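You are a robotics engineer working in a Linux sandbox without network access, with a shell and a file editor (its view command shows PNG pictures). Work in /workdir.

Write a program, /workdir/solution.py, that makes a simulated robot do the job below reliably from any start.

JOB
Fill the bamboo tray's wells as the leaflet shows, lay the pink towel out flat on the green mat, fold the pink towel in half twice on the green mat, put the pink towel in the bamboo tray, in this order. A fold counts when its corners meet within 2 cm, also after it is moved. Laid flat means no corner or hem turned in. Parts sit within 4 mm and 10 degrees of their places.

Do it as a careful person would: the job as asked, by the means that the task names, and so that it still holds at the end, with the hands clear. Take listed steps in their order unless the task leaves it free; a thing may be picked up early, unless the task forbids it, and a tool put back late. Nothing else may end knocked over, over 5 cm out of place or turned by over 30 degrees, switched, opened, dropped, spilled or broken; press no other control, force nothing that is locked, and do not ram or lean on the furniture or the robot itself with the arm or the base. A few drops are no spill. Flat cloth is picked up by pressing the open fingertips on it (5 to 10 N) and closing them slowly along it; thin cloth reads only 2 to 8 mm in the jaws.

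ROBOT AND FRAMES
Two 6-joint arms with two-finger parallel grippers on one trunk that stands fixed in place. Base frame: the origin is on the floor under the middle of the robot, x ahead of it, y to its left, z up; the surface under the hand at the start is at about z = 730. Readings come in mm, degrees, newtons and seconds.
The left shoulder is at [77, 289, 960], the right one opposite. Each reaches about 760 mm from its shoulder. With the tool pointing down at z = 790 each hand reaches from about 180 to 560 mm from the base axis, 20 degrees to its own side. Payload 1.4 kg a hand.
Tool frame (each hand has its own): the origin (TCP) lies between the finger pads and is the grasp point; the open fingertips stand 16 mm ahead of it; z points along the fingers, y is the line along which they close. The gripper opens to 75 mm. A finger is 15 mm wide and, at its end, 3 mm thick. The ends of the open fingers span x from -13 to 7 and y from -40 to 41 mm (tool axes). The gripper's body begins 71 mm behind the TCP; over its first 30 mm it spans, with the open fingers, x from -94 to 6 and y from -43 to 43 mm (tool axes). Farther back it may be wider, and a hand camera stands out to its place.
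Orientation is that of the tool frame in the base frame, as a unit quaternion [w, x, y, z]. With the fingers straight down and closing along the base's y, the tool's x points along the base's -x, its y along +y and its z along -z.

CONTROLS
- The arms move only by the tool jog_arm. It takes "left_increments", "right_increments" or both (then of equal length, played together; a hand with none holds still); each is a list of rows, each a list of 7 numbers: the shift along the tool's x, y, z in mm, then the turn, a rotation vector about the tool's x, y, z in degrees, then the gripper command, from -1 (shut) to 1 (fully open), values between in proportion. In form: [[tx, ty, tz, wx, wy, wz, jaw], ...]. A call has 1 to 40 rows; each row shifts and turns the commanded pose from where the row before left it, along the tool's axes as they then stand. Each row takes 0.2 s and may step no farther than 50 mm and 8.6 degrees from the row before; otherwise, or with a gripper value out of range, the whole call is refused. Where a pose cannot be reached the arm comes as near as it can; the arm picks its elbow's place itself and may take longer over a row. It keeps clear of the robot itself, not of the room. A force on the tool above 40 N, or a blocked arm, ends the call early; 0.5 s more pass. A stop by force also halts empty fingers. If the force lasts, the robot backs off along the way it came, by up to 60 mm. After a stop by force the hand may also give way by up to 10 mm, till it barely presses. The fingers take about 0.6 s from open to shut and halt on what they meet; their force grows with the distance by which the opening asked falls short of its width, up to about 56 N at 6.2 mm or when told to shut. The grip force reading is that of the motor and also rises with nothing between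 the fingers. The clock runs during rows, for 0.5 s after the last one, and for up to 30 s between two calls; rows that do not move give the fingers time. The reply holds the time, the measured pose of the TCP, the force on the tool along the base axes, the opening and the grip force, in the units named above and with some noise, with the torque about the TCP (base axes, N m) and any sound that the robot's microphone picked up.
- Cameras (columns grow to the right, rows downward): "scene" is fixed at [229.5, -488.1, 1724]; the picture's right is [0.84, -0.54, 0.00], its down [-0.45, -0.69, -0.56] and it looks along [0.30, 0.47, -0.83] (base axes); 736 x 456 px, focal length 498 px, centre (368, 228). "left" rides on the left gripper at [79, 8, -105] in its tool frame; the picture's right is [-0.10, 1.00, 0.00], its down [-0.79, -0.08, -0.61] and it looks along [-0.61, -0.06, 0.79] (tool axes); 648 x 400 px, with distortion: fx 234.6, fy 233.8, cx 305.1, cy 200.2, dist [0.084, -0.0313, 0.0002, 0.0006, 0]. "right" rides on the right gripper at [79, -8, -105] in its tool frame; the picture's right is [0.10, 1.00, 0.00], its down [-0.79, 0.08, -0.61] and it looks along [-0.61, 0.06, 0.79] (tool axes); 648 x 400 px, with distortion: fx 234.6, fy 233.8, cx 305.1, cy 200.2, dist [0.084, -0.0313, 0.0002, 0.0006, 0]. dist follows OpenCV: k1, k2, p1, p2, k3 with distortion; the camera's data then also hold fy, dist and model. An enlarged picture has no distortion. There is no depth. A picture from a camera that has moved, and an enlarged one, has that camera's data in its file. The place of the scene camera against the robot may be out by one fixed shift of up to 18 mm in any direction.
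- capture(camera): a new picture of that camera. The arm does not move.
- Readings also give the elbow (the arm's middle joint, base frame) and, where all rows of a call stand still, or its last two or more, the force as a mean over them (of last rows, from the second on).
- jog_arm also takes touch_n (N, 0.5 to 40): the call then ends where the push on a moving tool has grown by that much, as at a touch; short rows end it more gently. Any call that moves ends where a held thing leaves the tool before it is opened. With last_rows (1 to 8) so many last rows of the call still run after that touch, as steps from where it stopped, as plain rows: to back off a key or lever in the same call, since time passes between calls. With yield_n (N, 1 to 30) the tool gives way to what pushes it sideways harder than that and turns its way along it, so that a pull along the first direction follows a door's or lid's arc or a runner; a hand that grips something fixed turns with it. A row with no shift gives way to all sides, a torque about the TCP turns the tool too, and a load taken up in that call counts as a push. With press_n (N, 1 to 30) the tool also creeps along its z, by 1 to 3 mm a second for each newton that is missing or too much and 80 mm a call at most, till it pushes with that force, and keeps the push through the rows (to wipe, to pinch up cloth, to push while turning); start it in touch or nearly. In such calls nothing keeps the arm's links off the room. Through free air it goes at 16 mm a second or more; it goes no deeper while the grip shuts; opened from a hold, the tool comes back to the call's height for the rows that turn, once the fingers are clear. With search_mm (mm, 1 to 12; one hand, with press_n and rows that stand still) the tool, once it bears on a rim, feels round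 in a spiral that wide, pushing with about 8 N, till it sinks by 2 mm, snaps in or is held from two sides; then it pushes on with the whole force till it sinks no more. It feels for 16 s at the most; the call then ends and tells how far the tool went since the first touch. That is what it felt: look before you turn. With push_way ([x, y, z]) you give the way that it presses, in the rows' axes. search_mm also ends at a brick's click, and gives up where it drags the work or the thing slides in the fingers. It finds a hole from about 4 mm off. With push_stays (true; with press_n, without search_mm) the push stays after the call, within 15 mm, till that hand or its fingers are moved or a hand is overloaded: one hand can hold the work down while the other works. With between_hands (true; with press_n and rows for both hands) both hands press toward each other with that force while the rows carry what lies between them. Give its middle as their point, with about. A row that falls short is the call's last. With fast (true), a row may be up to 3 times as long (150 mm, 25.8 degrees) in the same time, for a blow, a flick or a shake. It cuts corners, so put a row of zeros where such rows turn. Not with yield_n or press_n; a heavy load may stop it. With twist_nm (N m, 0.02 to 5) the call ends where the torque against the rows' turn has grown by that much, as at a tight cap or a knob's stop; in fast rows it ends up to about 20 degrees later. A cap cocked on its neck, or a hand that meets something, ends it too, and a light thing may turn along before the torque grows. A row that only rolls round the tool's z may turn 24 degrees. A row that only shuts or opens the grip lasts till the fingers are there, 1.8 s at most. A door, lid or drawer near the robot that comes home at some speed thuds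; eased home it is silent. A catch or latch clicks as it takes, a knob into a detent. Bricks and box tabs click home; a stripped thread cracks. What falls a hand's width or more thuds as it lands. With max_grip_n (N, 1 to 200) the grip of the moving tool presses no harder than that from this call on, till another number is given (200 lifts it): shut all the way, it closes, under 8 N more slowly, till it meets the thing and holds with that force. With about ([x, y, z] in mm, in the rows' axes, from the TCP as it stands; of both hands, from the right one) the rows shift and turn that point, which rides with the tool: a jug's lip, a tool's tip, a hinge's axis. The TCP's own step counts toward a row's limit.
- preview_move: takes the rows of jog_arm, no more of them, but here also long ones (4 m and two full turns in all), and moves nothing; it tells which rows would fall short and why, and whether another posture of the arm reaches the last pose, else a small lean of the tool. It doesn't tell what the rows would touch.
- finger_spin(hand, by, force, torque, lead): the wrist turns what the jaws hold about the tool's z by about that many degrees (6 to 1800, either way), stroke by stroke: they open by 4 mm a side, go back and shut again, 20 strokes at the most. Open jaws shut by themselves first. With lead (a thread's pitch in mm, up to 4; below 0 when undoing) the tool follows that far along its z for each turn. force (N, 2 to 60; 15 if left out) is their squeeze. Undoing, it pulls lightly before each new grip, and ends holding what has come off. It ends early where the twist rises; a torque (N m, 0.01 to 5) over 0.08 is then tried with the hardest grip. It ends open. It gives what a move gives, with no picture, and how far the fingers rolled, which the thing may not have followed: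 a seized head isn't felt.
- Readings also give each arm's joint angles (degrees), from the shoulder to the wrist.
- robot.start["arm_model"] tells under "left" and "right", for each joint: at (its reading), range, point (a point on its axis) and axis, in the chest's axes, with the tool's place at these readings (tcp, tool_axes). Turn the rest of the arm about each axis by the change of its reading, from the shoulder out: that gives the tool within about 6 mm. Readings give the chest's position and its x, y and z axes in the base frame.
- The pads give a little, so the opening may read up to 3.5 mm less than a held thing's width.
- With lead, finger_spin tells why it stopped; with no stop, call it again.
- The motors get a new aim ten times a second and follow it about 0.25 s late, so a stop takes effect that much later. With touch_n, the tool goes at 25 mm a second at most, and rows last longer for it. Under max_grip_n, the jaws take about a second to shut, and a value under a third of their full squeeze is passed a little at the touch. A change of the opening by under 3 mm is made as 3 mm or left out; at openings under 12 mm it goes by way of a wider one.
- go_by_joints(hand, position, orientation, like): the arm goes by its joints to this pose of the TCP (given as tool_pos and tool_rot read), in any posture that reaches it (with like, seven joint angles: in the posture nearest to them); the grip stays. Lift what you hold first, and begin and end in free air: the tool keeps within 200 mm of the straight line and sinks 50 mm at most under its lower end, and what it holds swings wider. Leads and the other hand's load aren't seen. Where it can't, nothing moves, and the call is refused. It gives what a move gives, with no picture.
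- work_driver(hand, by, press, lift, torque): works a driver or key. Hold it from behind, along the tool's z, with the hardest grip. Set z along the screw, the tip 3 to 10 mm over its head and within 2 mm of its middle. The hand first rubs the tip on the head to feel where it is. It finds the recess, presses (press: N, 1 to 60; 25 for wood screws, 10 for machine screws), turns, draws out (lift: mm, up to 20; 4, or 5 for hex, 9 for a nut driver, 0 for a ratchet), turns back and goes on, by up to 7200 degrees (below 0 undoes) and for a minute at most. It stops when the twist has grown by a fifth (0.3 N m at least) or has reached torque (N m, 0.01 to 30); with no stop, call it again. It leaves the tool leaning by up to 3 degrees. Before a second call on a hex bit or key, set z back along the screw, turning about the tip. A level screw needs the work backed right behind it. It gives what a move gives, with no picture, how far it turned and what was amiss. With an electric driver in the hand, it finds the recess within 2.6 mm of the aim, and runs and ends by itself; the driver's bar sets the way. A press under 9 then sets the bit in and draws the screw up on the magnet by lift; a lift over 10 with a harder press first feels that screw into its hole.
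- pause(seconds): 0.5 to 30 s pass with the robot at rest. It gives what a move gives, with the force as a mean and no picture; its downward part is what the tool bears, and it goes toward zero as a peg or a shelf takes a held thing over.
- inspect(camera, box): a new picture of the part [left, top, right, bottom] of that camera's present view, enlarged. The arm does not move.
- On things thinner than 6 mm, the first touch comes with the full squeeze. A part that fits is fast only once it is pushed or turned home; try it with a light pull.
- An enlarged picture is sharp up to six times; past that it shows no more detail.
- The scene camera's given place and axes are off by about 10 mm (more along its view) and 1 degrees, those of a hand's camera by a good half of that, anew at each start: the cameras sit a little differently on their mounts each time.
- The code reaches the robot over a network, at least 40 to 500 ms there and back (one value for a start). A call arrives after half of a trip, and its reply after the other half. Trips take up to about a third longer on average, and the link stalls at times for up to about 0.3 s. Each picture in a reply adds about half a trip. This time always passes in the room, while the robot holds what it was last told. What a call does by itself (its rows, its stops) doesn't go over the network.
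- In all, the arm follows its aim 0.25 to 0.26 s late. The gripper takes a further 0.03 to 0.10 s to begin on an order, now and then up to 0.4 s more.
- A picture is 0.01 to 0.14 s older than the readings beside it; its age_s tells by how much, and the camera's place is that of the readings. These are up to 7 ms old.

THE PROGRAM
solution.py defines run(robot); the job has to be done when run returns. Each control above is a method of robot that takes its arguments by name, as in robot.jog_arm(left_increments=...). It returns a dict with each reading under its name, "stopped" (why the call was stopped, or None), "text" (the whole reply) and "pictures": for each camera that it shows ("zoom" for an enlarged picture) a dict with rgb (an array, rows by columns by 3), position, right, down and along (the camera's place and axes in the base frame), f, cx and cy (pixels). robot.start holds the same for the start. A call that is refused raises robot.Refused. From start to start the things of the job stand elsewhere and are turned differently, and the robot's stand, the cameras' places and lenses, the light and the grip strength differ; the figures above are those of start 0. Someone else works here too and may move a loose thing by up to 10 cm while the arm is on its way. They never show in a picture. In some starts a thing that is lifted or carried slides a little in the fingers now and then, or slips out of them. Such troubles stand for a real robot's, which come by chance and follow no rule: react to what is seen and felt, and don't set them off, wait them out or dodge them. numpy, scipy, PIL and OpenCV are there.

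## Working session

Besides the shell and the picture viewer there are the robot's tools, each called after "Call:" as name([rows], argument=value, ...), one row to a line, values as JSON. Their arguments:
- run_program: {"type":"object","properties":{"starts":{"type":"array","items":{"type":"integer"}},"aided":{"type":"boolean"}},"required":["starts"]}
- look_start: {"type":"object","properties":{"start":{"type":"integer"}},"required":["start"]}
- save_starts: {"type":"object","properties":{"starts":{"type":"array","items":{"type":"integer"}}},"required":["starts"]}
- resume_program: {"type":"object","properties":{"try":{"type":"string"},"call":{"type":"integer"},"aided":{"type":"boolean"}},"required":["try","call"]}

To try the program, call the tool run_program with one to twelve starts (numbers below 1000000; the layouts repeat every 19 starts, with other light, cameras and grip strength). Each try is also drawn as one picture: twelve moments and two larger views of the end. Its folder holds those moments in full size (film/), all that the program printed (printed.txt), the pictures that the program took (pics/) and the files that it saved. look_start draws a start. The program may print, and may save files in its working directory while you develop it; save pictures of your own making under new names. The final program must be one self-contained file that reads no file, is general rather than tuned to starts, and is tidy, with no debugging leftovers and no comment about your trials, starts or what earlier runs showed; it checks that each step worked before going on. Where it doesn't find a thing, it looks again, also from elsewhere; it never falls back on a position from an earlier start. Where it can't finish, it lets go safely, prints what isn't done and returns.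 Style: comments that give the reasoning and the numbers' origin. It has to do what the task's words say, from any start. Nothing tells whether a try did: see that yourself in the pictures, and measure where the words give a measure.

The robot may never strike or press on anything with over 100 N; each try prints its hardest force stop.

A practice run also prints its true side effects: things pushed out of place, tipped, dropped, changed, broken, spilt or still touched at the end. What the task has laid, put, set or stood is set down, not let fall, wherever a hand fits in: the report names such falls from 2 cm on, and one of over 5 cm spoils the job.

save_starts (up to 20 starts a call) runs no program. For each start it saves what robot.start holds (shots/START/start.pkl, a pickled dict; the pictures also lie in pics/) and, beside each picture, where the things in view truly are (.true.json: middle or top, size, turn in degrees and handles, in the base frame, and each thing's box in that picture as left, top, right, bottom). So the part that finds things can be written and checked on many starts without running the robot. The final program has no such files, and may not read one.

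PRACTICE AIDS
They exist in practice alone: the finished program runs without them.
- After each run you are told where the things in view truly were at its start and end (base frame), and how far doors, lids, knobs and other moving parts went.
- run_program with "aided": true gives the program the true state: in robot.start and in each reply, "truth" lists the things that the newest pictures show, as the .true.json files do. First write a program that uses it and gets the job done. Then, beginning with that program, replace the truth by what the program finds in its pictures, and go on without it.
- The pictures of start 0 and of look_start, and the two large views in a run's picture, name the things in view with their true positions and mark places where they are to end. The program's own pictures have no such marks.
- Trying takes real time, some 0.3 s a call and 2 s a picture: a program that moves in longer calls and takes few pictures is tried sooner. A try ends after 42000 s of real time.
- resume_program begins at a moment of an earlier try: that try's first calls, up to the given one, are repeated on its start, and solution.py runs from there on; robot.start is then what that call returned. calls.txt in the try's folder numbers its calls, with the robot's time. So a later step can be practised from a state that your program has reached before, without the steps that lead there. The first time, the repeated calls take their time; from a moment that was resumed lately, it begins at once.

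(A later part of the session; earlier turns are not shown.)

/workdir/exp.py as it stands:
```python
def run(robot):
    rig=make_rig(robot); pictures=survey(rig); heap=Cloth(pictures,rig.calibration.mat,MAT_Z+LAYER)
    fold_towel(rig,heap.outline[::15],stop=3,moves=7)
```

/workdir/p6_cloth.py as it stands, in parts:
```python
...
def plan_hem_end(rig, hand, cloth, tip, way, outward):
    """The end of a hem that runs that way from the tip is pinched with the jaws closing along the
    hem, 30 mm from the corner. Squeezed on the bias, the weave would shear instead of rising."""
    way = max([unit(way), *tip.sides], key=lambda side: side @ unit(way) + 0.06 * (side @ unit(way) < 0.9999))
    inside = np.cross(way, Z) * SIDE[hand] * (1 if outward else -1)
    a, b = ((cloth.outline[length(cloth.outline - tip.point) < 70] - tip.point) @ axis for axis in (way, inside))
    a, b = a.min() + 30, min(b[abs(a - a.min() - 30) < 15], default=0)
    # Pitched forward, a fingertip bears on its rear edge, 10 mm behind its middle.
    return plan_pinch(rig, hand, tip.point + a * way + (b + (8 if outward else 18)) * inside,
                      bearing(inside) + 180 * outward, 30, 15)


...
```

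```bash
cd /workdir && cat exphead.py devhead.py build.py; cat p5_towel.py; cat p9_run.py; cat p0_doc.py
```

```text
def corners(): return truth('pink towel','own_corners')
def tw(tag):
    if not _D['truth']: return
    C=corners(); note('TOWEL',tag,C.round().astype(int).tolist(),truth('pink towel','lies_open'),'top',truth('pink towel','top_z'),'sides',[int(length(C[i]-C[(i+1)%4])) for i in range(4)],[int(length(C[i]-C[i+2])) for i in range(2)])
def shot(rig,tag,P=None,rad=330):
    scene(rig,tag,corners().mean(0) if P is None else P,rad); tw(tag)
def ccal(rig): return to_base(rig.calibration.mat,corners()-at_height(truth('green mat','top'),0))
def own(rig,hand,tag): keep(tag,rig.snap(hand,(145,50,465,250)))
def park(rig,h): rig.travel({h:mirrored(h,(330,300,1230),0,45,0)})
NAMES=['base coat bottle','colour coat bottle','gloss coat bottle','nail oil bottle','sanding block']
USE_TRUTH=[False]
def dev_in_tray(rig,name):
    """true place of a thing, carried over to the calibration's frame by way of the tray"""
    T=truth('bamboo tray'); tp=vec(T[0],T[1],float(truth('bamboo tray','yaw')))
    for t in _D['truth']:
        if t['name']=='bamboo tray' and 'centre' in t: tp[2]=t['yaw']
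    return to_base(rig.calibration.tray,from_base(tp,truth(name)))
def dev_spots(rig,spots,first=0):
    if not _D['truth'] or any(truth(n) is None for n in NAMES): return spots
    tr=[dev_in_tray(rig,n)-37*Z for n in NAMES[first:first+len(spots)]]
    note('SPOTERR',[((f-t)[:2].round().astype(int).tolist(),round(float(s),2)) for (f,s),t in zip(spots,tr)])
    return [(at_height(t,ground_at(rig.calibration.tray,t)),1) for t in tr] if USE_TRUTH[0] else spots
def dev_held(rig,held,tag,number=None,look=False):
    f=held.foot(); s=''; t=''
    if number is not None: s=(f-well_of(rig.calibration,number))@turn(Z*rig.calibration.tray[2])
    if look and _D['truth']:
        n=NAMES[PARTS.index(held.part)]
        t=('true centre-model',(dev_in_tray(rig,n)-37*Z-f)@rig.pose(held.hand)[1],'tilt',truth(n,'tilt'))
    note('HELD',tag,'w',rig.width[held.hand],held.foot_in_tool if tag=='gripped' else s,'F',rig.reply.get(held.hand+'_ft_force'),*t)
def variant(**d):
    L=open('/workdir/queue.txt').read().strip().split('\n'); open('/workdir/queue.txt','w').write('\n'.join(L[1:]))
    v=eval('dict('+L[0]+')'); note('VAR',v); d.update(v); return type('V',(),d)
def old(rig): rig.calibration.empty_wells=set(range(5)); rig.standing=[(0,0,*TRAY_HALF)]
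def quad(tag,ref=0,order=(0,3,2,1),way=Y):
    """corners from bottom to top: (along way, across, height)"""
    C=corners(); s=np.cross(way,Z); P=C[:,:2]; mx=max(length(P[i]-P[j]) for i in range(4) for j in range(4))
    note('Q',tag,*[(int(round((C[k]-C[ref])@way)),int(round((C[k]-C[ref])@s)),int(C[k][2]-730)) for k in order],'max',int(round(mx)),'ref',C[ref][:2].round())
def dev_quad(tag,way):
    if not _D['truth']: return
    C=corners(); o=np.argsort(C[:,2]); s=np.cross(way,Z); P=C[:,:2]; mx=max(length(P[i]-P[j]) for i in range(4) for j in range(4))
    note('Q',tag,*[(int(round((C[k]-C[o[0]])@way)),int(round((C[k]-C[o[0]])@s)),int(C[k][2]-730)) for k in o],'max',int(round(mx)))
def dev_pinch(rig,hand,tag,p):
    s=''
    if tag!='pressed': keep(tag,rig.snap(hand),tip=tip_of(rig,hand),width=rig.width[hand])
    if _D['truth'] and tag!='above':
        C=ccal(rig); t=tip_of(rig,hand); A=rig.pose(hand)[1]; h=unit(at_height(-A[:,0],0))
        for k in np.argsort(length(C-t))[:2]:
            if length(C[k]-t)<170: s+=f' c{k}'+str(vec((C[k]-t)@h,(C[k]-t)@np.cross(Z,h),C[k][2]-730).round())
    if tag!='above': note('PINCH',hand,tag,tip_of(rig,hand)-p,'w',rig.width[hand],s)
def dev_hang(rig):
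    for hand in HANDS:
        keep('hang',rig.snap(hand),tip=tip_of(rig,hand),width=rig.width[hand])
    if not _D['truth']: return True
    for hand in HANDS:
        C=ccal(rig); t=tip_of(rig,hand)
        note('HANG',hand,*[f'c{k}'+str((C[k]-t).round())+f' {length(C[k]-t):.0f}' for k in np.argsort(length(C-t))[:2]])
    return True
def dev_sheet(rig,done,cloth,sh):
    note('SHEET',done,'area',int(cloth.area/1000),'L',sh.lengths.round(),'W',sh.widths.round(),'gaps',sh.gaps.ravel().round(),'wav',round(float(sh.waviness),1),'mid',sh.middle[:2].round(),'dir',round(bearing(sh.along)))
    if not _D['truth']: return
    tw('seen'); C=corners()
    if done==1:
        for k in np.argsort(C[:,2])[:4]:
            j=min((j for j in range(4) if j!=k),key=lambda j:length(C[j]-C[k]))
            if (C[j][2],j)>(C[k][2],k): note('F1',round(float((C[j]-C[k])@sh.along)),round(float((C[j]-C[k])@sh.across)))
    if done>=2: dev_quad('seen',sh.along)
def dev_look(rig,tag,along):
    if _D['truth']: keep(tag,rig.snap('left')); dev_quad(tag,along)
def qpinch(rig,hand,point,axes,opening,force):
    rig.travel({hand: tip_pose(point + 60 * Z, axes)}, {hand: opening})
    above = tip_pose(point + (18 + 10 * abs(axes[2, 0]) + opening / 2 * abs(axes[2, 1])) * Z, axes)
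    rig.move({hand: [above]}, 120, {hand: opening}); rig.settle({hand: above}, within=1.5, tries=2)
    for _ in range(4):
        before = tip_of(rig, hand)[2]
        press_down(rig, hand, force, [opening] * 8)
        if tip_of(rig, hand)[2] > before - 1.5 or tip_of(rig, hand)[2] < MAT_Z + 2: break
    openings = np.linspace(opening, 0, 9)[1:]
    while len(openings) and not press_down(rig, hand, force, openings):
        openings = openings[1:][openings[1:] < rig.width[hand] - 2]
def dev_regrip(rig,hand,force):
    g=lambda:(rig.width[hand],rig.reply[hand+'_gripper_force'])
    if rig.width[hand]<1 or g()[1]>30: return
    a=g(); rig.grip({hand:0},max_grip_n=45); b=g(); c=None
    if b[1]<30:
        rig.grip({hand:0},max_grip_n=200); press_down(rig,hand,force,[14,0,0]); c=g()
    note('REGRIP',a,b,c)
def dev_fold(rig,tag):
    if not _D['truth']: return True
    C=ccal(rig); s=''
    for h in HANDS:
        t=tip_of(rig,h); ks=[k for k in range(4) if (C[k][1]>C[:,1].mean())==(h=='left')]
        if tag=='hang': _D[h]=sorted(ks,key=lambda k:length(C[k]-t))
        a,b=_D[h]; s+=f' | {h[0]} w{rig.width[h]} '+(f'held{(C[a]-t).round()} ' if tag in('hang','down') else '')+(f'top-bot {(C[a]-C[b])[:2].round()} z{C[a][2]-730:.0f},{C[b][2]-730:.0f}' if tag in('down','free') else f'low{(C[b]-730*Z).round()}')
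    note('FOLD',tag,s)
    if hasattr(rig,'scene0') and tag in _D.get('show',()): scene(rig,tag,at_height(C.mean(0),780),300)
    return True
def dev_below(rig,below):
    if _D['truth']: note('BELOW',*[None if below[h] is None else (below[h]-ccal(rig)[_D[h][1]]).round() for h in HANDS])
def dev_span(rig,tag):
    note('SPAN',tag,length(tip_of(rig,'left')-tip_of(rig,'right')),*[(rig.width[h],rig.reply[h+'_gripper_force'],rig.reply[h+'_ft_force'][1]) for h in HANDS]); tw(tag); return True
def dev_f1(rig,tag):
    note('LEAN',*[round(float(np.degrees(np.arcsin(-rig.pose(h)[1][0,2])))) for h in HANDS])
import pickle as _pk, time as _time, os as _os, traceback as _tb, copy as _copy
import numpy as _np
_np.set_printoptions(suppress=True, linewidth=200, precision=1)
_LOG=open('log.txt','w'); _KEPT=[]; _STATES={}; _D={'n':0,'t':0,'truth':None,'rig':None,'t0':_time.time()}
def note(*a):
    _LOG.write(f"#{_D['n']} {_D['t']:.0f}s "+' '.join(str(round(x,1)) if isinstance(x,float) else str(x) for x in a)+'\n'); _LOG.flush()
def keep(tag,picture,**extra):
    d={k:v for k,v in picture.__dict__.items() if k!='rgb'}
    d.update(extra); d.update(tag=tag,n=_D['n'],truth=_D['truth'],rgb=picture.rgb.round().astype('uint8'))
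    import cv2
    d['rgb']=cv2.imencode('.png',d['rgb'])[1]
    if _D['rig'] is not None: d['state']=_D['rig'].calibration.state.copy()
    _KEPT.append(d)
def truth(name,key='centre'):
    for t in _D['truth'] or []:
        if t['name']==name and key in t: return _np.array(t[key])
class Proxy:
    def __init__(s,robot): s._r=robot; s.start=robot.start; s.Refused=robot.Refused; _D['truth']=robot.start.get('truth')
    def __getattr__(s,name):
        f=getattr(s._r,name)
        def call(**k):
            if _D['rig'] is not None:
                _STATES[_D['n']]=_copy.deepcopy({a:b for a,b in _D['rig'].__dict__.items() if a not in('robot','reply','calibration')}|{'cal':_D['rig'].calibration.__dict__})
            _D['n']+=1; r=f(**k); _D['t']=r.get('t',_D['t'])
            if r.get('truth'):
                old={(t['name'],'centre' in t):t for t in _D['truth'] or []}; old.update({(t['name'],'centre' in t):t for t in r['truth']}); _D['truth']=list(old.values())
            if name not in('capture','inspect'):
                extra=[l[:170] for l in r['text'].split('\n') if not l.startswith(('left_','right_','chest','t:','right joints','left joints'))]
                hs=[h for h in('left','right') if h+'_increments' in k]
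                note('  jog',len(k.get(hs[0]+'_increments')) if hs else name,{a:b for a,b in k.items() if 'incr' not in a} or '',*[f"{h[0]} {r[h+'_tool_pos']} F{r[h+'_ft_force']} w{r[h+'_width']} g{r[h+'_gripper_force']}" for h in hs],extra or '')
            return r
        return call
def scene(rig,tag='scene',P=None,rad=300):
    if P is None: d=rig.robot.capture(camera='scene')['pictures']['scene']; rig.scene0={k:v for k,v in d.items() if k!='rgb'}
    else:
        c=rig.scene0; dd=_np.array(P,float)-c['position']; z=dd@c['along']; u=c['cx']+c['f']*(dd@c['right'])/z; v=c['cy']+c['f']*(dd@c['down'])/z; r=c['f']*rad/z
        u=min(max(u,20),716); v=min(max(v,20),436)
        d=rig.robot.inspect(camera='scene',box=[int(x) for x in(max(0,u-r),max(0,v-r*.62),min(736,u+r),min(456,v+r*.62))])['pictures']['zoom']
    keep(tag,Picture(d))
def make_rig(robot,resume=None):
    robot=Proxy(robot)
    if resume is None:
        rig=Rig(robot); rig.scene0={k:v for k,v in robot.start['pictures']['scene'].items() if k!='rgb'}
    else:
        st=_pk.load(open(f'/workdir/runs/{resume[0]}/states.pkl','rb'))[resume[1]]
        rig=Rig.__new__(Rig); rig.calibration=Calibration.__new__(Calibration); rig.calibration.__dict__.update(st.pop('cal')); rig.__dict__.update(st); rig.robot=robot; _D['n']=resume[1]
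        rig._read(robot.start); rig.aim=dict(rig.joints)
    _D['rig']=rig; return rig
def finish():
    if _D['rig'] is not None: _STATES[_D['n']]=_copy.deepcopy({a:b for a,b in _D['rig'].__dict__.items() if a not in('robot','reply','calibration')}|{'cal':_D['rig'].calibration.__dict__})
    note('real time',_time.time()-_D['t0']); _pk.dump(_KEPT,open('kept.pkl','wb')); _pk.dump(_STATES,open('states.pkl','wb'))
import sys,glob,re
mode=sys.argv[1] if len(sys.argv)>1 else 'dev'
parts=sorted(glob.glob('p[1-8]_*.py'))
body=''.join(open(p).read() for p in parts)
if mode=='final':
    src=open('p0_doc.py').read()+body+open('p9_run.py').read()
    src=''.join(l for l in src.splitlines(True) if not l.rstrip().endswith('# DEV'))
else:
    src=open('devhead.py').read()+body+open('exphead.py').read()+open('p9_run.py' if mode=='dev' else mode).read()
    src+='''
_run=run
def run(robot):
    try: _run(robot)
    except Exception as e: note(_tb.format_exc()); print('EXC',repr(e)[:200])
    finally: finish()
'''
open('solution.py','w').write(src); compile(src,'solution.py','exec')
open('lib.py','w').write('def note(*a):\n    if VERBOSE[0]: print(*a)\nVERBOSE=[0]\ndef keep(*a,**k): pass\n'+body)


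# ---------------------------------------------------------------------------------------------
# Seeing the towel
# ---------------------------------------------------------------------------------------------

TOWEL_LONG, TOWEL_SHORT = 418.0, 276.0  # measured on the towel lying flat
LAYER = 6.0  # what each layer adds to the folded towel's height

Tip = collections.namedtuple("Tip", "index point inward angle blunt sides square")


def sort_cloth(picture, points, mat):
    """Masks of the points that show the towel's pink, bare ground, glare on the mat (which only
    the towel is bright enough for), and anything at all."""
    view = picture.colours(points) * ~behind_beam(points, picture.place)[..., None]
    u, v, _ = from_base(mat, points).transpose(2, 0, 1)
    glare = ((view[..., 0] > 240) & (view[..., 2] >= view[..., 1])
             & (in_box(u, v, MAT_HALF[0] - 15, MAT_HALF[1] - 15) > 0))
    pale = ndimage.binary_erosion((is_pale(view) > 0.7) & (is_pink(view) < 0.1) & ~glare,
                                  iterations=2)  # blurred edges are pale too, but thin
    bare = (is_mat(view) > 0.6) | (is_wood(view) > 0.8) | pale
    return np.array([is_pink(view) > 0.3, bare, glare, view.max(-1) > 8])


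def evenly(line, step):
    """A closed line, smoothed a little and with its points `step` apart."""
    line = ndimage.gaussian_filter1d(line, 1.0, axis=0, mode="wrap")
    line = np.vstack([line, line[:1]])
    along = np.r_[0, np.cumsum(length(np.diff(line, axis=0)))]
    return np.stack([np.interp(np.arange(0, along[-1], step), along, k) for k in line.T], 1)


class Cloth:
    """The towel's footprint at the height z: what some picture shows pink and none shows bare,
    so that several views carve away what a heap's height adds to each."""

    def __init__(self, pictures, mat, z):
        plan = Plan(mat[:2] - (350, 490), mat[:2] + (350, 490), 2)
        points = plan.points(z)
        pink, bare, glare, seen = np.any([sort_cloth(p, points, mat) for p in pictures], 0)
        labels, count = ndimage.label(ndimage.binary_opening((pink | glare) & ~bare, np.ones((3, 3))))
        self.area, self.z, self.mat = 0.0, z, mat.copy()
        if not count:
            return
        mask = labels == 1 + np.argmax(ndimage.sum(pink, labels, range(1, count + 1)))
        mask = ndimage.binary_fill_holes(ndimage.binary_closing(mask, np.ones((3, 3))))
        contour = max(cv2.findContours(np.uint8(mask), cv2.RETR_EXTERNAL, cv2.CHAIN_APPROX_NONE)[0],
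                      key=len)[:, 0]
        self.area = mask.sum() * plan.cell**2
        self.whole = (ndimage.binary_dilation(mask, iterations=3) & ~mask & ~seen).sum() < 12
        self.outline = evenly(points[contour[:, 1], contour[:, 0]], 2.0)

    def tips(self):
        """Where the outline comes to a point, judged over 30 mm to either side. `blunt` is the
        angle over 10 mm: about 110 degrees for a true corner, and more for a rounded fold."""
        line = self.outline
        before, after, *close = (unit(np.roll(line, k, 0) - line) for k in (15, -15, 5, -5))
        inward = unit(before + after)
        angle, blunt = (np.degrees(np.arccos(np.clip((a * b).sum(1), -1, 1)))
                        for a, b in ((before, after), close))
        blunt = ndimage.minimum_filter1d(blunt, 5, mode="wrap")
        winding = np.cross(line, np.roll(line, -1, 0))[:, 2].sum()
        angle[np.cross(after, before)[:, 2] * winding < 0] = 180  # a notch is no tip
        sharpest = (angle == ndimage.minimum_filter1d(angle, 21, mode="wrap")) & (angle < 140)
        tips = []
        for k in np.flatnonzero(sharpest):
            # A corner that lies out has two straight hems, 80 mm long at least, at a right angle.
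            hems = [line.take(k + way * np.arange(5, 41), 0, mode="wrap") for way in (-1, 1)]
            sides = [unit(hem[-1] - hem[0]) for hem in hems]
            bow = max(abs(np.cross(hem - hem[0], side)[:, 2]).max() for hem, side in zip(hems, sides))
            square = ramp(abs(sides[0] @ sides[1]), 0.4, 0.15) * ramp(bow, 8, 3)
            tips.append(Tip(k, line[k], inward[k], angle[k], blunt[k], sides, square))
        return tips

    def shift_seen(self, picture, point, radius):
        """How far off a picture from close by shows the outline around a point to be, the nearest
        parts counting most; None if no shift of up to 25 mm makes it fit."""
        plan, most = Plan(point[:2] - radius, point[:2] + radius + 0.5, 1), 25
        pink, bare, _, _ = sort_cloth(picture, plan.points(self.z), self.mat)
        votes = (1.0 * pink - bare) / (1 + (2.5 * length(plan.xy - point[:2]) / radius) ** 4)
        inside = np.full(np.array(votes.shape) + 2 * most, -1, np.float32)
        cv2.fillPoly(inside, [np.int32((self.outline[:, :2] - plan.low + most)[:, ::-1].round())], 1)
        misfit = (abs(votes).sum() - cv2.matchTemplate(inside, np.float32(votes), cv2.TM_CCORR)) / 2
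        shifts = most - np.indices(misfit.shape).transpose(1, 2, 0)
        best = np.unravel_index(np.argmin(misfit + 4 * length(shifts)), misfit.shape)
        note("shift", shifts[best], misfit[best] / radius, abs(votes).sum() / radius**2)  # DEV
        fits = misfit[best] < 14 * radius and abs(shifts[best]).max() < most
        return vec(*shifts[best], 0) if fits else None


class Sheet:
    """The four sides that fit a Cloth's outline best; dragging bows a hem by a centimetre, so
    long sides are parabolas. `along` is the direction of the longer two that is nearest to a given
    way; `across` points to the right of it. corners[a][b] is at the end -along (a = 0) or +along
    (a = 1), and on the side -across or +across."""

    def __init__(self, cloth, way):
        _, (first, second), angle = cv2.minAreaRect(np.float32(cloth.outline[:, :2]))
        along = toward(angle + 90 * (second > first))
        along *= 1 if along @ way > 0 else -1
        axes = np.stack([along, np.cross(along, Z)])
        local = cloth.outline @ axes.T
        low, high = local.min(0), local.max(0)
        local, half = (local - (low + high) / 2), (high - low) / 2
        nearest = np.argmin(half - abs(local), 1)
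        sides, self.waviness = {}, 0.0
        for k, side in itertools.product((0, 1), (0, 1)):
            some = local[(nearest == k) & ((local[:, k] > 0) == side) & (abs(local[:, 1 - k]) < half[1 - k] - 20)]
            sides[k, side] = np.poly1d(np.polyfit(some[:, 1 - k], some[:, k], 1 + (half[1 - k] > 120))
                                       if len(some) > 10 else 0)
            self.waviness = max([self.waviness, *abs(sides[k, side](some[:, 1 - k]) - some[:, k])])
        self.corners = np.zeros((2, 2, 3))
        for a, b in itertools.product((0, 1), (0, 1)):
            meet = vec(0, 0)
            for k in (0, 1) * 3:
                meet[k] = np.clip(sides[k, (a, b)[k]](meet[1 - k]), -half[k] - 30, half[k] + 30)
            self.corners[a, b] = ((low + high) / 2 + meet) @ axes + MAT_Z * Z
        self.middle = self.corners.mean((0, 1))
        self.lengths = length(self.corners[1] - self.corners[0])
        self.widths = length(self.corners[:, 1] - self.corners[:, 0])
        self.along = unit((self.corners[1] - self.corners[0]).sum(0))
        self.across = np.cross(self.along, Z)
        # A corner that is turned in leaves a gap between the outline and where its sides meet.
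        self.gaps = length((cloth.outline[:, None, None] - self.corners)[..., :2]).min(0)

    def measures(self, lengths, widths, gap):
        """Whether both long and both short sides lie within these bounds and no corner is missing."""
        return (all(lengths[0] < side < lengths[1] for side in self.lengths)
                and all(widths[0] < side < widths[1] for side in self.widths)
                and max(self.gaps.max(), self.waviness) < gap)


def long_hems(cloth):
    """Pairs of tips, the left one first, by how likely they are the ends of a long hem: about as
    far apart as that hem is long, with the outline running straight from one to the other, and
    best of all square corners whose sides point at each other. A likely pair scores over -50."""
    def likelihood(pair):
        way = pair[0].point - pair[1].point
        first, last = sorted(tip.index for tip in pair)
        aside = np.roll(abs(np.cross(cloth.outline - pair[0].point, unit(way))[:, 2]), -first)
        bow = min(aside[:last - first].max(), aside[last - first:].max())
        score = -max(0.7 * (TOWEL_LONG - 10 - length(way)), 2.5 * (length(way) - TOWEL_LONG - 10), 0)
        score -= 1.5 * max(bow - 20, 0)
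        for tip in pair:
            aligned = max(abs(side @ unit(way)) for side in tip.sides)
            score += 40 * tip.square * ramp(aligned, 0.85, 0.97) - max(tip.angle - 100, 0) / 2
        return score

    pairs = itertools.combinations(sorted(cloth.tips(), key=lambda tip: -tip.point[1]), 2)
    return sorted(((likelihood(pair), *pair) for pair in pairs), key=lambda entry: -entry[0])


def see_towel(rig, expected, layers=1):
    """Looks at the towel where it is expected, from at least two sides and until all of its
    outline has been seen. If it is not there, the whole mat is searched."""
    mat, pictures = rig.calibration.mat, []
    thirds = [to_base(mat, [(u - 60, v + dv, MAT_Z) for u in (-200, 0, 150) for dv in (-150, 150)])
              for v in (250, -250, 0)]
    for _ in range(7):
        pictures.append(look_over(rig, expected, pictures))
        cloth = Cloth(pictures, rig.calibration.mat, MAT_Z + min(layers * LAYER - 1, 16))
        if cloth.area > 0.08 * TOWEL_LONG * TOWEL_SHORT:
            expected = cloth.outline[::15]
            if cloth.whole and len(pictures) >= 2 + (layers == 1 and cloth.area < 0.4 * TOWEL_LONG * TOWEL_SHORT):
                keep("cloth", pictures[-1], outline=cloth.outline, tips=[tuple(t)[1:] for t in cloth.tips()], area=cloth.area)  # DEV
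                return cloth
        elif thirds:
            expected = thirds.pop(0)
    raise Trouble("the towel cannot be seen whole")


# ---------------------------------------------------------------------------------------------
# The job
# ---------------------------------------------------------------------------------------------

def run(robot):
    rig = Rig(robot)
    rig = make_rig(robot)  # DEV
    left_to_do = "the wells are not all filled, and the towel is not folded and in the tray"
    try:
        pictures = survey(rig)
        heap = Cloth(pictures, rig.calibration.mat, MAT_Z + LAYER)
        fill_wells(rig)
        left_to_do = "the towel is not folded and in the tray"
        rig.standing = [(0, WELL_V, 100, 20)]
        for hand in HANDS:
            rig.grip({hand: FULL_OPENING}, max_grip_n=200)
        fold_towel(rig, heap.outline[::15] if heap.area else circle(at_height(heap.mat, MAT_Z), 200, 12)[:, 0])
        print("The job is done.")
    except (Trouble, robot.Refused) as trouble:
        note(_tb.format_exc())  # DEV
        print(f"Not done: {left_to_do} ({trouble}).")
    try:
        release(rig)
        rig.travel({hand: rest_pose(hand) for hand in HANDS}, {hand: FULL_OPENING for hand in HANDS})
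    except (Trouble, robot.Refused) as trouble:
        print(f"The hands could not be brought to rest ({trouble}).")
"""Fills the bamboo tray's wells, lays the pink towel out, folds it twice and puts it in the tray.

The arms' readings are some degrees off, so the program first calibrates both arms and their
cameras on the outlines of the mat and the tray, and refines that with every later picture. Each
step is aimed from close by and looked at afterwards; one that did not work is tried again.
Lengths are in mm, angles in degrees, forces in newtons.
"""
```

```bash
cd /workdir && cat p3_move.py
```

```text
# ---------------------------------------------------------------------------------------------
# Moving. All poses here are true ones; the calibration turns them into the robot's own.
# ---------------------------------------------------------------------------------------------

# How far friction leaves each joint behind its command, measured on moves through free air.
LAG = vec(0.08, 0.28, 0.2, 0.42, 0.35, 0.42)
ROW_SECONDS, ROWS_A_CALL = 0.2, 40
FULL_OPENING = 75.0
PARTS_TOP = 816.0  # no part stands higher, in the tray or in its well
# The hand's bulk in tool axes, from the job's text: fingertips, the corners of the gripper's
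# body with its rails, the camera, and the wrist's motors.
HAND_POINTS = np.array(
    [(x, y, 16) for x in (-13, 7) for y in (-12, 12)]
    + [(x, y, z) for x in (-94, 6) for y in (-55, 55) for z in (-71, -101)]
    + [(x, y, z) for x in (62, 102) for y in (-28, 28) for z in (-85, -128)]
    + [(-44 + x, y, -180) for x, y in ((-70, 0), (70, 0), (0, -70), (0, 70))], float)


def eased(count):
    """`count` fractions up to 1 that speed up over the first two rows and slow down over the last
    three, so that the soft joints do not overshoot and what hangs in the hand does not swing."""
    k = np.arange(count)
    speed = np.minimum(1, np.minimum((k + 1) / 2.5, (count - k) / 3.5))
    return np.cumsum(speed) / speed.sum()


class Rig:
    """The robot, with what is known about it and the table."""

    def __init__(self, robot):
        self.robot = robot
        self.calibration = Calibration(robot.start)
        self.leaflet = None
        self.standing = [(0, 0, *TRAY_HALF)]  # where parts stand in the tray: u, v and half sizes
        self.joints, self.width, self.jaw, self.aim = {}, {}, {}, {}
        self._read(robot.start)
        for hand in HANDS:
            self.aim[hand] = self.joints[hand]
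            self.jaw[hand] = min(self.width[hand] + 0.5, FULL_OPENING)

    def _read(self, reply):
        self.reply = reply
        for hand in HANDS:
            if hand + "_tool_pos" in reply:
                self.joints[hand] = inverse(hand, vec(*reply[hand + "_tool_pos"]),
                                            from_quaternion(reply[hand + "_tool_rot"]))
                self.width[hand] = reply[hand + "_width"]

    def pose(self, hand):
        return forward(hand, self.joints[hand] + self.calibration.offsets(hand))

    def joints_for(self, hand, place, axes):
        return inverse(hand, place, axes) - self.calibration.offsets(hand)

    def room(self, hand, place, axes):
        """How freely the hand can take this pose: the least of its joints' room (degrees) and of
        half its distance (mm) from the things around. Below zero it can't."""
        q = self.joints_for(hand, place, axes)
        if joint_room(q) < 0:
            return joint_room(q)
        points = place + HAND_POINTS @ axes.T
        # The robot keeps its hands off the beam by its own readings, so those must be clear too.
        read_place, read_axes = forward(hand, q)
        both = np.vstack([points, read_place + HAND_POINTS @ read_axes.T])
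        gaps = [np.maximum(both[:, 0] - BEAM_FRONT - 15, both[:, 2] - BEAM_TOP - 10).min(),
                points[4:, 2].min() - MAT_Z - 8]
        # It does not keep the camera off the shoulder and the upper arm, 55 mm in radius.
        upper_arm = UPPER_ARM * (turn(Z * q[0]) @ turn(Y * q[1]))[:, 2]
        from_shoulder = points - ARM_BASE[hand]
        part = np.clip(from_shoulder @ upper_arm / UPPER_ARM**2, 0, 1)
        gaps.append(length(from_shoulder - part[:, None] * upper_arm).min() - 80)
        if self.leaflet is not None:
            # It leans back by about 25 degrees and is 265 mm high; 15 mm are kept from it.
            u, v, z = from_base(self.leaflet, points).T
            gaps.append(np.max([0.4 * (z - MAT_Z) - u, abs(v) - LEAFLET_HALF,
                                z - MAT_Z - 265], 0).min() - 15)
        u, v, z = from_base(self.calibration.tray, points[4:]).T
        for at_u, at_v, half_u, half_v, top in [(0, 0, *TRAY_HALF, RACK_Z)] + [
                (*box, PARTS_TOP) for box in self.standing]:
            gaps.append(np.max([abs(u - at_u) - half_u, abs(v - at_v) - half_v, z - top], 0).min() - 6)
        return min(joint_room(q), min(gaps) / 2)

    def _rows(self, hand, joint_rows, openings):
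        """jog_arm rows that lead the joints through these angles. Each joint is commanded ahead
        by its lag, to the side that it moves to. Also gives how far each joint last went one way."""
        before = self.joints[hand]
        lead, run = self.aim[hand] - before, np.zeros(6)
        place, axes = forward(hand, before + lead)
        rows = []
        for q, opening in zip(joint_rows, openings):
            step = q - before
            run = np.where(step * run < 0, 0, run) + step
            lead = lead + (LAG * np.sign(step) - lead) * (1 - np.exp(-abs(step) / 0.2))
            new_place, new_axes = forward(hand, q + lead)
            rows.append([*((new_place - place) @ axes), *turn_vector(axes.T @ new_axes),
                         2 * opening / FULL_OPENING - 1])
            before, place, axes = q, new_place, new_axes
        self.aim[hand], self.jaw[hand] = before + lead, openings[-1]
        return [[round(float(number), 4) for number in row] for row in rows], run

    def play(self, joint_rows, openings=None, rest=0, **options):
        """Runs rows of joint angles for one hand or both, then `rest` still rows. `openings`
        gives a hand's opening in mm, as one number or one for each row. True if nothing stopped it."""
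        rows, runs = {}, {}
        for hand, qs in joint_rows.items():
            opening = np.broadcast_to((openings or {}).get(hand, self.jaw[hand]), len(qs))
            rows[hand], runs[hand] = self._rows(hand, [*qs] + [qs[-1]] * rest,
                                                [*opening] + [opening[-1]] * rest)
        for first in range(0, len(qs) + rest, ROWS_A_CALL):
            self._read(self.robot.jog_arm(**{hand + "_increments": some[first:first + ROWS_A_CALL]
                                             for hand, some in rows.items()}, **options))
            if self.reply["stopped"]:
                break
        # The command itself is not reported. After a stop or a press it is where the hand is;
        # otherwise a joint that has been moving shows by how much the reckoning has drifted.
        for hand, run in runs.items():
            lead, due = self.aim[hand] - self.joints[hand], LAG * np.sign(run)
            lead = np.where(abs(run) > 1, due + np.clip((lead - due) / 2, -LAG, LAG),
                            np.clip(lead, -1.5 * LAG, 1.5 * LAG))
            self.aim[hand] = self.joints[hand] + lead * (not self.reply["stopped"]
                                                         and "press_n" not in options)
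        return not self.reply["stopped"]

    def move(self, paths, speed=150.0, openings=None, rest=0, **options):
        """Leads one hand or both in straight lines through lists of poses, equally many for each.
        `speed` is in mm a second; turning by a degree takes as long as going 5 mm."""
        keys = {hand: [self.pose(hand), *poses] for hand, poses in paths.items()}
        legs = np.max([[max(length(b[0] - a[0]), 5 * length(turn_vector(a[1].T @ b[1])), 1e-3)
                        for a, b in zip(poses, poses[1:])] for poses in keys.values()], 0)
        steady = legs.sum() / (speed * ROW_SECONDS)
        count = math.ceil(steady + min(2.2, 2 * steady))
        phases = np.interp(eased(count) * legs.sum(), np.r_[0, np.cumsum(legs)],
                           range(len(legs) + 1))
        joint_rows = {hand: [] for hand in keys}
        for hand, poses in keys.items():
            for phase in phases:
                leg = min(int(phase), len(legs) - 1)
                (a, a_axes), (b, b_axes), part = poses[leg], poses[leg + 1], phase - leg
                q = self.joints_for(hand, a + part * (b - a),
                                    a_axes @ turn(part * turn_vector(a_axes.T @ b_axes)))
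                if joint_room(q) < min(-3, joint_room(self.joints[hand]) - 1):
                    note("out of reach", hand, a + part * (b - a), q)  # DEV
                    raise Trouble(f"the way is out of the {hand} arm's reach")
                joint_rows[hand].append(q)
        return self.play(joint_rows, openings, rest, **options)

    def _arc(self, hand, goal, count, bulge):
        """Joint angles from here to the goal's, which always stays within reach. The way is lifted
        where it would dip below the lower of its ends, and bulges (outward, upward) in its middle."""
        start, rows = self.joints[hand], []
        floor = min(forward(hand, start)[0][2], forward(hand, goal)[0][2], 900)
        for part in eased(count):
            q = start + part * (goal - start)
            place, axes = forward(hand, q)
            place = at_height(place, max(place[2], floor))
            rows.append(inverse(hand, place + math.sin(math.pi * part)
                                * (bulge[0] * toward(q[0]) + bulge[1] * Z), axes))
        return rows

    def travel(self, goals, openings=None, rest=1):
        """Takes empty hands to poses, each by the first way that has room, or else the roomiest."""
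        ways = {}
        for hand, pose in goals.items():
            goal, options = self.joints_for(hand, *pose), []
            enough = min(0, self.room(hand, *self.pose(hand)), self.room(hand, *pose)) - 1
            for bulge in ((0, 0), (0, 60), (60, 40), (-60, 60), (120, 60), (60, 140), (-60, 140)):
                options.append((min(self.room(hand, *forward(hand, q + self.calibration.offsets(hand)))
                                    for q in self._arc(hand, goal, 20, bulge)), bulge))
                if options[-1][0] >= enough:
                    break
            if len(options) > 1: note("bulge", hand, options)  # DEV
            ways[hand] = goal, max(options)[1]
        for count in range(3, 120):
            joint_rows, longest = {}, 0
            for hand, (goal, bulge) in ways.items():
                joint_rows[hand] = self._arc(hand, goal, count, bulge)
                poses = [forward(hand, q) for q in [self.joints[hand], *joint_rows[hand]]]
                longest = max([longest] + [max(length(b[0] - a[0]) / 44,
                                               length(turn_vector(a[1].T @ b[1])) / 6.8)
                                           for a, b in zip(poses, poses[1:])])
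            if longest <= 1:  # rows stay short of jog_arm's limits, with the lead added
                break
        if not self.play(joint_rows, openings, rest):
            raise Trouble("an arm was stopped on its way: " + self.reply["stopped"])

    def settle(self, goals, within=1.0, tries=4):
        """Corrects until the readings put the fingertips within so many mm of their goals."""
        for _ in range(tries):
            off = {hand: [pose] for hand, pose in goals.items()
                   if length(self.pose(hand)[0] - pose[0]) > within}
            if not off:
                return
            self.move(off, speed=60)

    def shift(self, offsets, speed=100.0, **options):
        """Moves hands by offsets, without turning them."""
        return self.move({hand: [(self.pose(hand)[0] + offset, self.pose(hand)[1])]
                          for hand, offset in offsets.items()}, speed, **options)

    def grip(self, openings, **options):
        """Only opens or shuts: each hand goes through its openings (mm), one a row."""
        openings = {hand: np.atleast_1d(some) for hand, some in openings.items()}
        return self.play({hand: [self.joints[hand]] * len(some) for hand, some in openings.items()},
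                         openings, **options)

    def snap(self, hand, box=None):
        """A picture from a hand's camera; with `box`, that part of it enlarged."""
        if box is None:
            data = self.robot.capture(camera=hand)["pictures"][hand]
        else:
            data = self.robot.inspect(camera=hand, box=[int(b) for b in box])["pictures"]["zoom"]
        return self.calibration.take(data, hand)

    def look(self, hand):
        """A whole picture with the hand itself blacked out, placed by the edges it shows."""
        picture = self.snap(hand)
        picture.rgb[picture.hand_mask(self.width[hand])] = 0
        self.calibration.loosen_tray()
        picture.fitted = self.calibration.observe(picture)
        keep("look", picture)  # DEV
        return picture

    def close_up(self, picture, points, margin):
        """An enlarged picture of the points, from where the whole `picture` was just taken."""
        pixels = picture.project(np.asarray(points))
        low = np.clip(pixels.min(0) - margin, 0, picture.size - 40)
        high = np.clip(pixels.max(0) + margin, low + 40, picture.size)
        close = self.snap(picture.hand, [*low, *high])
        keep("close", close)  # DEV
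        return close


# ---------------------------------------------------------------------------------------------
# The first look round
# ---------------------------------------------------------------------------------------------

SIDE = {"left": 1, "right": -1}
TIPS_BOX = (195, 110, 415, 246)  # holds both open fingertips wherever the camera sits on its mount
# Views for the left hand, mirrored for the right: place, heading, pitch and roll. They are high
# above the table, on its near half, and differ in every joint so that the offsets show.
SURVEY_VIEWS = (((260, 210, 1000), 0, 8, 0), ((330, 330, 990), -50, 10, 12),
                ((300, 170, 960), 35, 5, -12), ((370, 260, 930), -10, 12, 0))
SPARE_VIEWS = (((300, 480, 1000), -20, 12, 0), ((380, 180, 1020), 60, 15, 0))


def mirrored(hand, place, heading, pitch, roll):
    s = SIDE[hand]
    return vec(*place) * (1, s, 1), attitude(s * heading, pitch, s * roll)


def rest_pose(hand):
    """Above the near edge of the table on the hand's own side, out of the other's way."""
    return mirrored(hand, (250, 400, 980), 10, 5, 0)


def fit_best(calibration, part, spread, guesses, pictures, outline):
    """Fits the pictures from each guess of the mat's or the tray's pose. Gives, best first, how
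    many points of that outline fitted and the calibration that goes with it."""
    before, fits = (calibration.state, calibration.cov), []
    for guess in guesses:
        calibration.state, calibration.cov = before[0].copy(), before[1].copy()
        calibration.forget(part, spread, guess)
        fitted = calibration.observe(*pictures)
        fits.append((fitted[outline], calibration.state, calibration.cov))
    calibration.state, calibration.cov = before
    note("fits", guesses, [int(fit[0]) for fit in fits])  # DEV
    return sorted(fits, key=lambda fit: -fit[0])


def adopt(calibration, fit, pictures):
    calibration.state, calibration.cov = fit[1:]
    for picture in pictures:
        calibration.observe(picture)


def fit_mat(rig, pictures):
    """Finds the mat and fits it to the pictures. Uncalibrated views disagree by centimetres, so
    besides the best placement the best one square to the robot is tried, for either hand's views."""
    guesses = [find_mat(pictures, range(-20, 21, 2)), find_mat(pictures, [0])]
    guesses += [find_mat([p for p in pictures if p.hand == hand], [0]) for hand in HANDS]
    guesses = [guess for k, guess in enumerate(guesses)
               if all(length((guess - other) * (1, 1, 6)) > 30 for other in guesses[:k])]
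    best = fit_best(rig.calibration, Calibration.MAT, (25, 25, 3), guesses, pictures, 0)[0]
    found = best[0] > 35 * len(pictures)  # a true fit has 60 points a picture or more
    if found:
        adopt(rig.calibration, best, pictures)
    return found


def fit_tray(rig, pictures):
    """Finds the tray anew and fits it to the pictures. The end with the wells is the one at which
    clearly more of their rims fit."""
    pose = find_tray(pictures)
    if pose is None:
        return False
    best, other = fit_best(rig.calibration, Calibration.TRAY, (15, 15, 4),
                           [pose, pose - 180 * Z], pictures, 2)
    found = best[0] > 30 + 1.5 * other[0]
    if found:
        adopt(rig.calibration, best, pictures)
    return found


def refit_tray(rig, pictures):
    """Fits a tray that has been shifted. Its wells may be filled by now, so the end that has them
    is taken to point about as it did."""
    pose = find_tray(pictures)
    if pose is not None:
        pose[2] = rig.calibration.tray[2] + wrap(pose[2] - rig.calibration.tray[2], 180)
        best, = fit_best(rig.calibration, Calibration.TRAY, (15, 15, 4), [pose], pictures, 1)
        if best[0] > 30 * len(pictures):
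            adopt(rig.calibration, best, pictures)


def survey(rig):
    """Calibrates both hands and finds the mat, the tray and the leaflet. Gives the pictures."""
    calibration = rig.calibration
    pictures, tip_views, uncalibrated = [], {hand: [] for hand in HANDS}, set(HANDS)
    for number, view in enumerate(SURVEY_VIEWS + SPARE_VIEWS, 1):
        rig.travel({hand: mirrored(hand, *view) for hand in HANDS},
                   {hand: FULL_OPENING for hand in HANDS}, rest=2)
        for hand in HANDS:
            pictures.append(rig.snap(hand))
            if hand in uncalibrated:
                tip_views[hand].append(rig.snap(hand, TIPS_BOX))
        if number < len(SURVEY_VIEWS):
            continue
        for hand in sorted(uncalibrated):
            tips = find_fingertips(tip_views[hand])
            if tips is not None and calibration.fit_fingertips(tip_views[hand][-1], tips):
                uncalibrated.remove(hand)
        for picture in pictures:
            calibration.pose(picture)
            if picture.hand not in uncalibrated:
                picture.rgb[picture.hand_mask(FULL_OPENING)] = 0
        if not uncalibrated and fit_mat(rig, pictures) and fit_tray(rig, pictures):
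            rig.leaflet = find_leaflet(pictures)
            for picture in pictures: keep("survey", picture)  # DEV
            return pictures
    raise Trouble("the fingertips, the mat or the tray could not be made out")


def other(hand):
    return HANDS[hand == "left"]


def near_other(hand, point):
    """Whether a hand over this point would come too near the other one at its rest."""
    return length((point - rest_pose(other(hand))[0])[:2]) < 230


def look_over(rig, points, earlier=(), hands=HANDS):
    """Takes an empty hand to where its camera sees the most of the points, as steeply as it can
    and from another side than the earlier pictures did, and gives the picture."""
    middle, options = points.mean(0), []
    for hand in hands:
        radial = bearing(middle - ARM_BASE[hand])
        mount, mount_axes = rig.calibration.camera_in_tool(hand)
        for swing, back, height in itertools.product((0, -35, 35, -70, 70), (30, 110, 190, 270),
                                                     (380, 310)):
            eye = at_height(middle, MAT_Z + height) - back * toward(radial + swing)
            # The picture is clear of the fingers from the tool's axis to 38 degrees ahead of it.
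            axes = attitude(radial + swing, math.degrees(math.atan2(back, height)) - 19)
            pose = eye - axes @ mount, axes
            if rig.room(hand, *pose) < 3 or near_other(hand, pose[0]):
                continue
            local = (points - eye) @ axes @ mount_axes
            across, down = local[:, 0] / local[:, 2], local[:, 1] / local[:, 2]
            seen = ((abs(across) < 1.1) & (down > -0.76) & ~behind_beam(points, eye)
                    & (down < np.where(abs(across) < 0.15, 0.3, -0.15)))
            fresh = min([length(eye - picture.place) for picture in earlier] + [220]) / 220
            options.append((seen.mean() + 0.6 * fresh - back / 1000 - abs(swing) / 700
                            - length(pose[0] - rig.pose(hand)[0]) / 4000, hand, pose))
    if not options:
        raise Trouble("no camera can be brought over the place to be looked at")
    _, hand, pose = max(options, key=lambda option: option[0])
    rig.travel({hand: pose, other(hand): rest_pose(other(hand))}, {hand: FULL_OPENING}, rest=2)
    return rig.look(hand)
```

```bash
cd /workdir && sed -i 's/a, b = a.min() + 30, min(b\[abs(a - a.min() - 30) < 15\], default=0)/a, b = a.min() + 32, min(b[abs(a - a.min() - 32) < 15], default=0)/' p6_cloth.py && python build.py exp.py && cat last lg
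```

```text
#!/bin/bash
# last n regex [width]: logs of the last n runs
for f in $(ls -d /workdir/runs/* | tail -$1); do echo "== $(basename $f)"; grep -v -e ' observe ' -e ' fits ' $f/log.txt | grep -E "$2" | cut -c1-${3:-200}; done
#!/bin/bash
# lg run [pattern] : log without noise
f=$(ls -d /workdir/runs/*$1 | tail -1); grep -v -e ' observe ' -e ' fits ' $f/log.txt | grep -E "${2:-.}" | cut -c1-${3:-200}
```

Call:
run_program(starts=[0,18,6,12], aided=true)

```text
start 0: the program ran to its end; ended at 385 s after 173 calls; force stops 0; side effects: none; picture: runs/080_start0/film.png
truly, at the start (base frame, mm): base coat bottle middle [485.0, -305.0, 772.0], turned -90.0 degrees; colour coat bottle middle [420.0, -255.0, 772.0], turned -90.0 degrees; gloss coat bottle middle [355.0, -205.0, 772.0], turned -90.0 degrees; nail oil bottle middle [490.0, -205.0, 772.0], turned -90.0 degrees; sanding block middle [350.0, -303.0, 772.0], turned -90.0 degrees; pink towel middle [453.0, 241.0, 753.0], its own corners [[498.0, 336.0, 733.0], [398.0, 247.0, 733.0], [350.0, 171.0, 733.0], [616.0, 284.0, 733.0]], 30% lying open; green mat top [560.0, 65.0, 730.0], turned 90.0 degrees; bamboo tray top [424.0, -255.0, 735.0], turned -90.0 degrees; swatch stick middle [524.0, -468.0, 748.0], turned 89.0 degrees; swatch stick middle [558.0, -468.0, 748.0], turned 90.0 degrees; bamboo tray middle [450.0, -255.0, 743.0], turned -90.0 degrees; swatch stick middle [592.0, -468.0, 748.0], turned 91.0 degrees
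truly, at the end (base frame, mm): base coat bottle middle [485.0, -305.0, 772.0], turned -90.0 degrees; colour coat bottle middle [420.0, -255.0, 772.0], turned -90.0 degrees; gloss coat bottle middle [355.0, -205.0, 772.0], turned -90.0 degrees; nail oil bottle middle [490.0, -205.0, 772.0], turned -90.0 degrees; sanding block middle [350.0, -303.0, 772.0], turned -90.0 degrees; pink towel middle [393.0, 255.0, 742.0], its own corners [[328.0, 348.0, 738.0], [345.0, 374.0, 733.0], [344.0, 360.0, 746.0], [335.0, 346.0, 733.0]], 27% lying open; green mat top [560.0, 65.0, 730.0], turned 90.0 degrees; bamboo tray top [424.0, -255.0, 735.0], turned -90.0 degrees; swatch stick middle [524.0, -468.0, 748.0], turned 89.0 degrees; bamboo tray middle [450.0, -255.0, 743.0], turned -90.0 degrees; swatch stick middle [558.0, -468.0, 748.0], turned 90.0 degrees; swatch stick middle [592.0, -468.0, 748.0], turned 91.0 degrees; stick rest middle [610.0, -470.0, 737.0], turned -90.0 degrees; swatch stick middle [629.0, -468.0, 748.0], turned 89.0 degrees

start 18: the program ran to its end; ended at 65 s after 41 calls; force stops 0; side effects: mani towel is still touched; picture: runs/080_start18/film.png
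truly, at the start (base frame, mm): base coat bottle middle [385.0, -205.0, 772.0], turned -90.0 degrees; colour coat bottle middle [320.0, -155.0, 772.0], turned -90.0 degrees; gloss coat bottle middle [255.0, -105.0, 772.0], turned -90.0 degrees; nail oil bottle middle [390.0, -105.0, 772.0], turned -90.0 degrees; sanding block middle [250.0, -203.0, 772.0], turned -90.0 degrees; pink towel middle [319.0, 370.0, 753.0], its own corners [[370.0, 462.0, 733.0], [262.0, 378.0, 732.0], [214.0, 286.0, 733.0], [482.0, 399.0, 733.0]], 31% lying open; green mat top [460.0, 165.0, 730.0], turned 90.0 degrees; bamboo tray top [324.0, -155.0, 735.0], turned -90.0 degrees; bamboo tray middle [350.0, -155.0, 743.0], turned -90.0 degrees; swatch stick middle [424.0, -368.0, 748.0], turned 89.0 degrees; leaflet middle [703.0, 114.0, 863.0], turned -105.0 degrees; swatch stick middle [458.0, -368.0, 748.0], turned 90.0 degrees; swatch stick middle [492.0, -368.0, 748.0], turned 91.0 degrees
truly, at the end (base frame, mm): base coat bottle middle [385.0, -205.0, 772.0], turned -90.0 degrees; colour coat bottle middle [320.0, -155.0, 772.0], turned -90.0 degrees; gloss coat bottle middle [255.0, -105.0, 772.0], turned -90.0 degrees; nail oil bottle middle [390.0, -105.0, 772.0], turned -90.0 degrees; sanding block middle [250.0, -203.0, 772.0], turned -90.0 degrees; pink towel middle [319.0, 371.0, 754.0], its own corners [[370.0, 462.0, 733.0], [262.0, 378.0, 732.0], [232.0, 287.0, 775.0], [482.0, 399.0, 733.0]], 30% lying open; green mat top [460.0, 165.0, 730.0], turned 90.0 degrees; bamboo tray top [324.0, -155.0, 735.0], turned -90.0 degrees; swatch stick middle [424.0, -368.0, 748.0], turned 89.0 degrees; swatch stick middle [458.0, -368.0, 748.0], turned 90.0 degrees; swatch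 stick middle [492.0, -368.0, 748.0], turned 91.0 degrees; stick rest middle [510.0, -370.0, 737.0], turned -90.0 degrees; swatch stick middle [529.0, -368.0, 748.0], turned 89.0 degrees; bamboo tray middle [350.0, -155.0, 743.0], turned -90.0 degrees; fan stand middle [475.0, -585.0, 762.0], turned -90.0 degrees; swatch stick middle [563.0, -368.0, 748.0], turned 90.0 degrees
EXC Trouble("the towel's way is out of the left arm's reach")

start 6: the program ran to its end; ended at 331 s after 167 calls; force stops 0; side effects: none; picture: runs/080_start6/film.png
truly, at the start (base frame, mm): base coat bottle middle [535.0, -405.0, 772.0], turned -90.0 degrees; colour coat bottle middle [470.0, -355.0, 772.0], turned -90.0 degrees; gloss coat bottle middle [405.0, -305.0, 772.0], turned -90.0 degrees; nail oil bottle middle [540.0, -305.0, 772.0], turned -90.0 degrees; sanding block middle [400.0, -403.0, 772.0], turned -90.0 degrees; pink towel middle [584.0, 148.0, 753.0], its own corners [[656.0, 228.0, 733.0], [540.0, 166.0, 733.0], [472.0, 119.0, 733.0], [735.0, 155.0, 733.0]], 28% lying open; green mat top [610.0, -35.0, 730.0], turned 90.0 degrees; bamboo tray top [473.0, -355.0, 735.0], turned -90.0 degrees; bamboo tray middle [500.0, -355.0, 743.0], turned -90.0 degrees; swatch stick middle [574.0, -568.0, 748.0], turned 89.0 degrees; swatch stick middle [608.0, -568.0, 748.0], turned 90.0 degrees
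truly, at the end (base frame, mm): base coat bottle middle [535.0, -405.0, 772.0], turned -90.0 degrees; colour coat bottle middle [470.0, -355.0, 772.0], turned -90.0 degrees; gloss coat bottle middle [405.0, -305.0, 772.0], turned -90.0 degrees; nail oil bottle middle [540.0, -305.0, 772.0], turned -90.0 degrees; sanding block middle [400.0, -403.0, 772.0], turned -90.0 degrees; pink towel middle [448.0, 245.0, 742.0], its own corners [[385.0, 348.0, 739.0], [399.0, 355.0, 752.0], [397.0, 341.0, 753.0], [391.0, 347.0, 733.0]], 27% lying open; green mat top [610.0, -35.0, 730.0], turned 90.0 degrees; bamboo tray top [473.0, -355.0, 735.0], turned -90.0 degrees; bamboo tray middle [500.0, -355.0, 743.0], turned -90.0 degrees; swatch stick middle [574.0, -568.0, 748.0], turned 89.0 degrees

start 12: the program ran to its end; ended at 416 s after 237 calls; force stops 0; side effects: none; picture: runs/080_start12/film.png
truly, at the start (base frame, mm): base coat bottle middle [448.0, -383.0, 772.0], turned -88.0 degrees; colour coat bottle middle [381.0, -336.0, 772.0], turned -88.0 degrees; gloss coat bottle middle [314.0, -289.0, 772.0], turned -88.0 degrees; nail oil bottle middle [449.0, -283.0, 772.0], turned -88.0 degrees; sanding block middle [313.0, -387.0, 772.0], turned -88.0 degrees; pink towel middle [432.0, 149.0, 752.0], its own corners [[501.0, 236.0, 733.0], [386.0, 165.0, 733.0], [324.0, 108.0, 734.0], [585.0, 154.0, 733.0]], 28% lying open; green mat top [510.0, -35.0, 730.0], turned 90.0 degrees; bamboo tray top [385.0, -336.0, 735.0], turned -88.0 degrees; bamboo tray middle [411.0, -335.0, 743.0], turned -88.0 degrees; swatch stick middle [474.0, -568.0, 748.0], turned 89.0 degrees; leaflet middle [742.0, -97.0, 863.0], turned -78.0 degrees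; swatch stick middle [508.0, -568.0, 748.0], turned 90.0 degrees
truly, at the end (base frame, mm): base coat bottle middle [448.0, -383.0, 772.0], turned -88.0 degrees; colour coat bottle middle [381.0, -336.0, 772.0], turned -88.0 degrees; gloss coat bottle middle [314.0, -289.0, 772.0], turned -88.0 degrees; nail oil bottle middle [449.0, -283.0, 772.0], turned -88.0 degrees; sanding block middle [313.0, -387.0, 772.0], turned -88.0 degrees; pink towel middle [406.0, 143.0, 733.0], its own corners [[272.0, 348.0, 733.0], [279.0, -69.0, 733.0], [547.0, -53.0, 733.0], [542.0, 348.0, 733.0]], 99% lying open; green mat top [510.0, -35.0, 730.0], turned 90.0 degrees; bamboo tray top [385.0, -336.0, 735.0], turned -88.0 degrees; leaflet middle [742.0, -97.0, 863.0], turned -78.0 degrees; bamboo tray middle [411.0, -335.0, 743.0], turned -88.0 degrees
EXC Trouble('the towel does not come to lie as it should')
```

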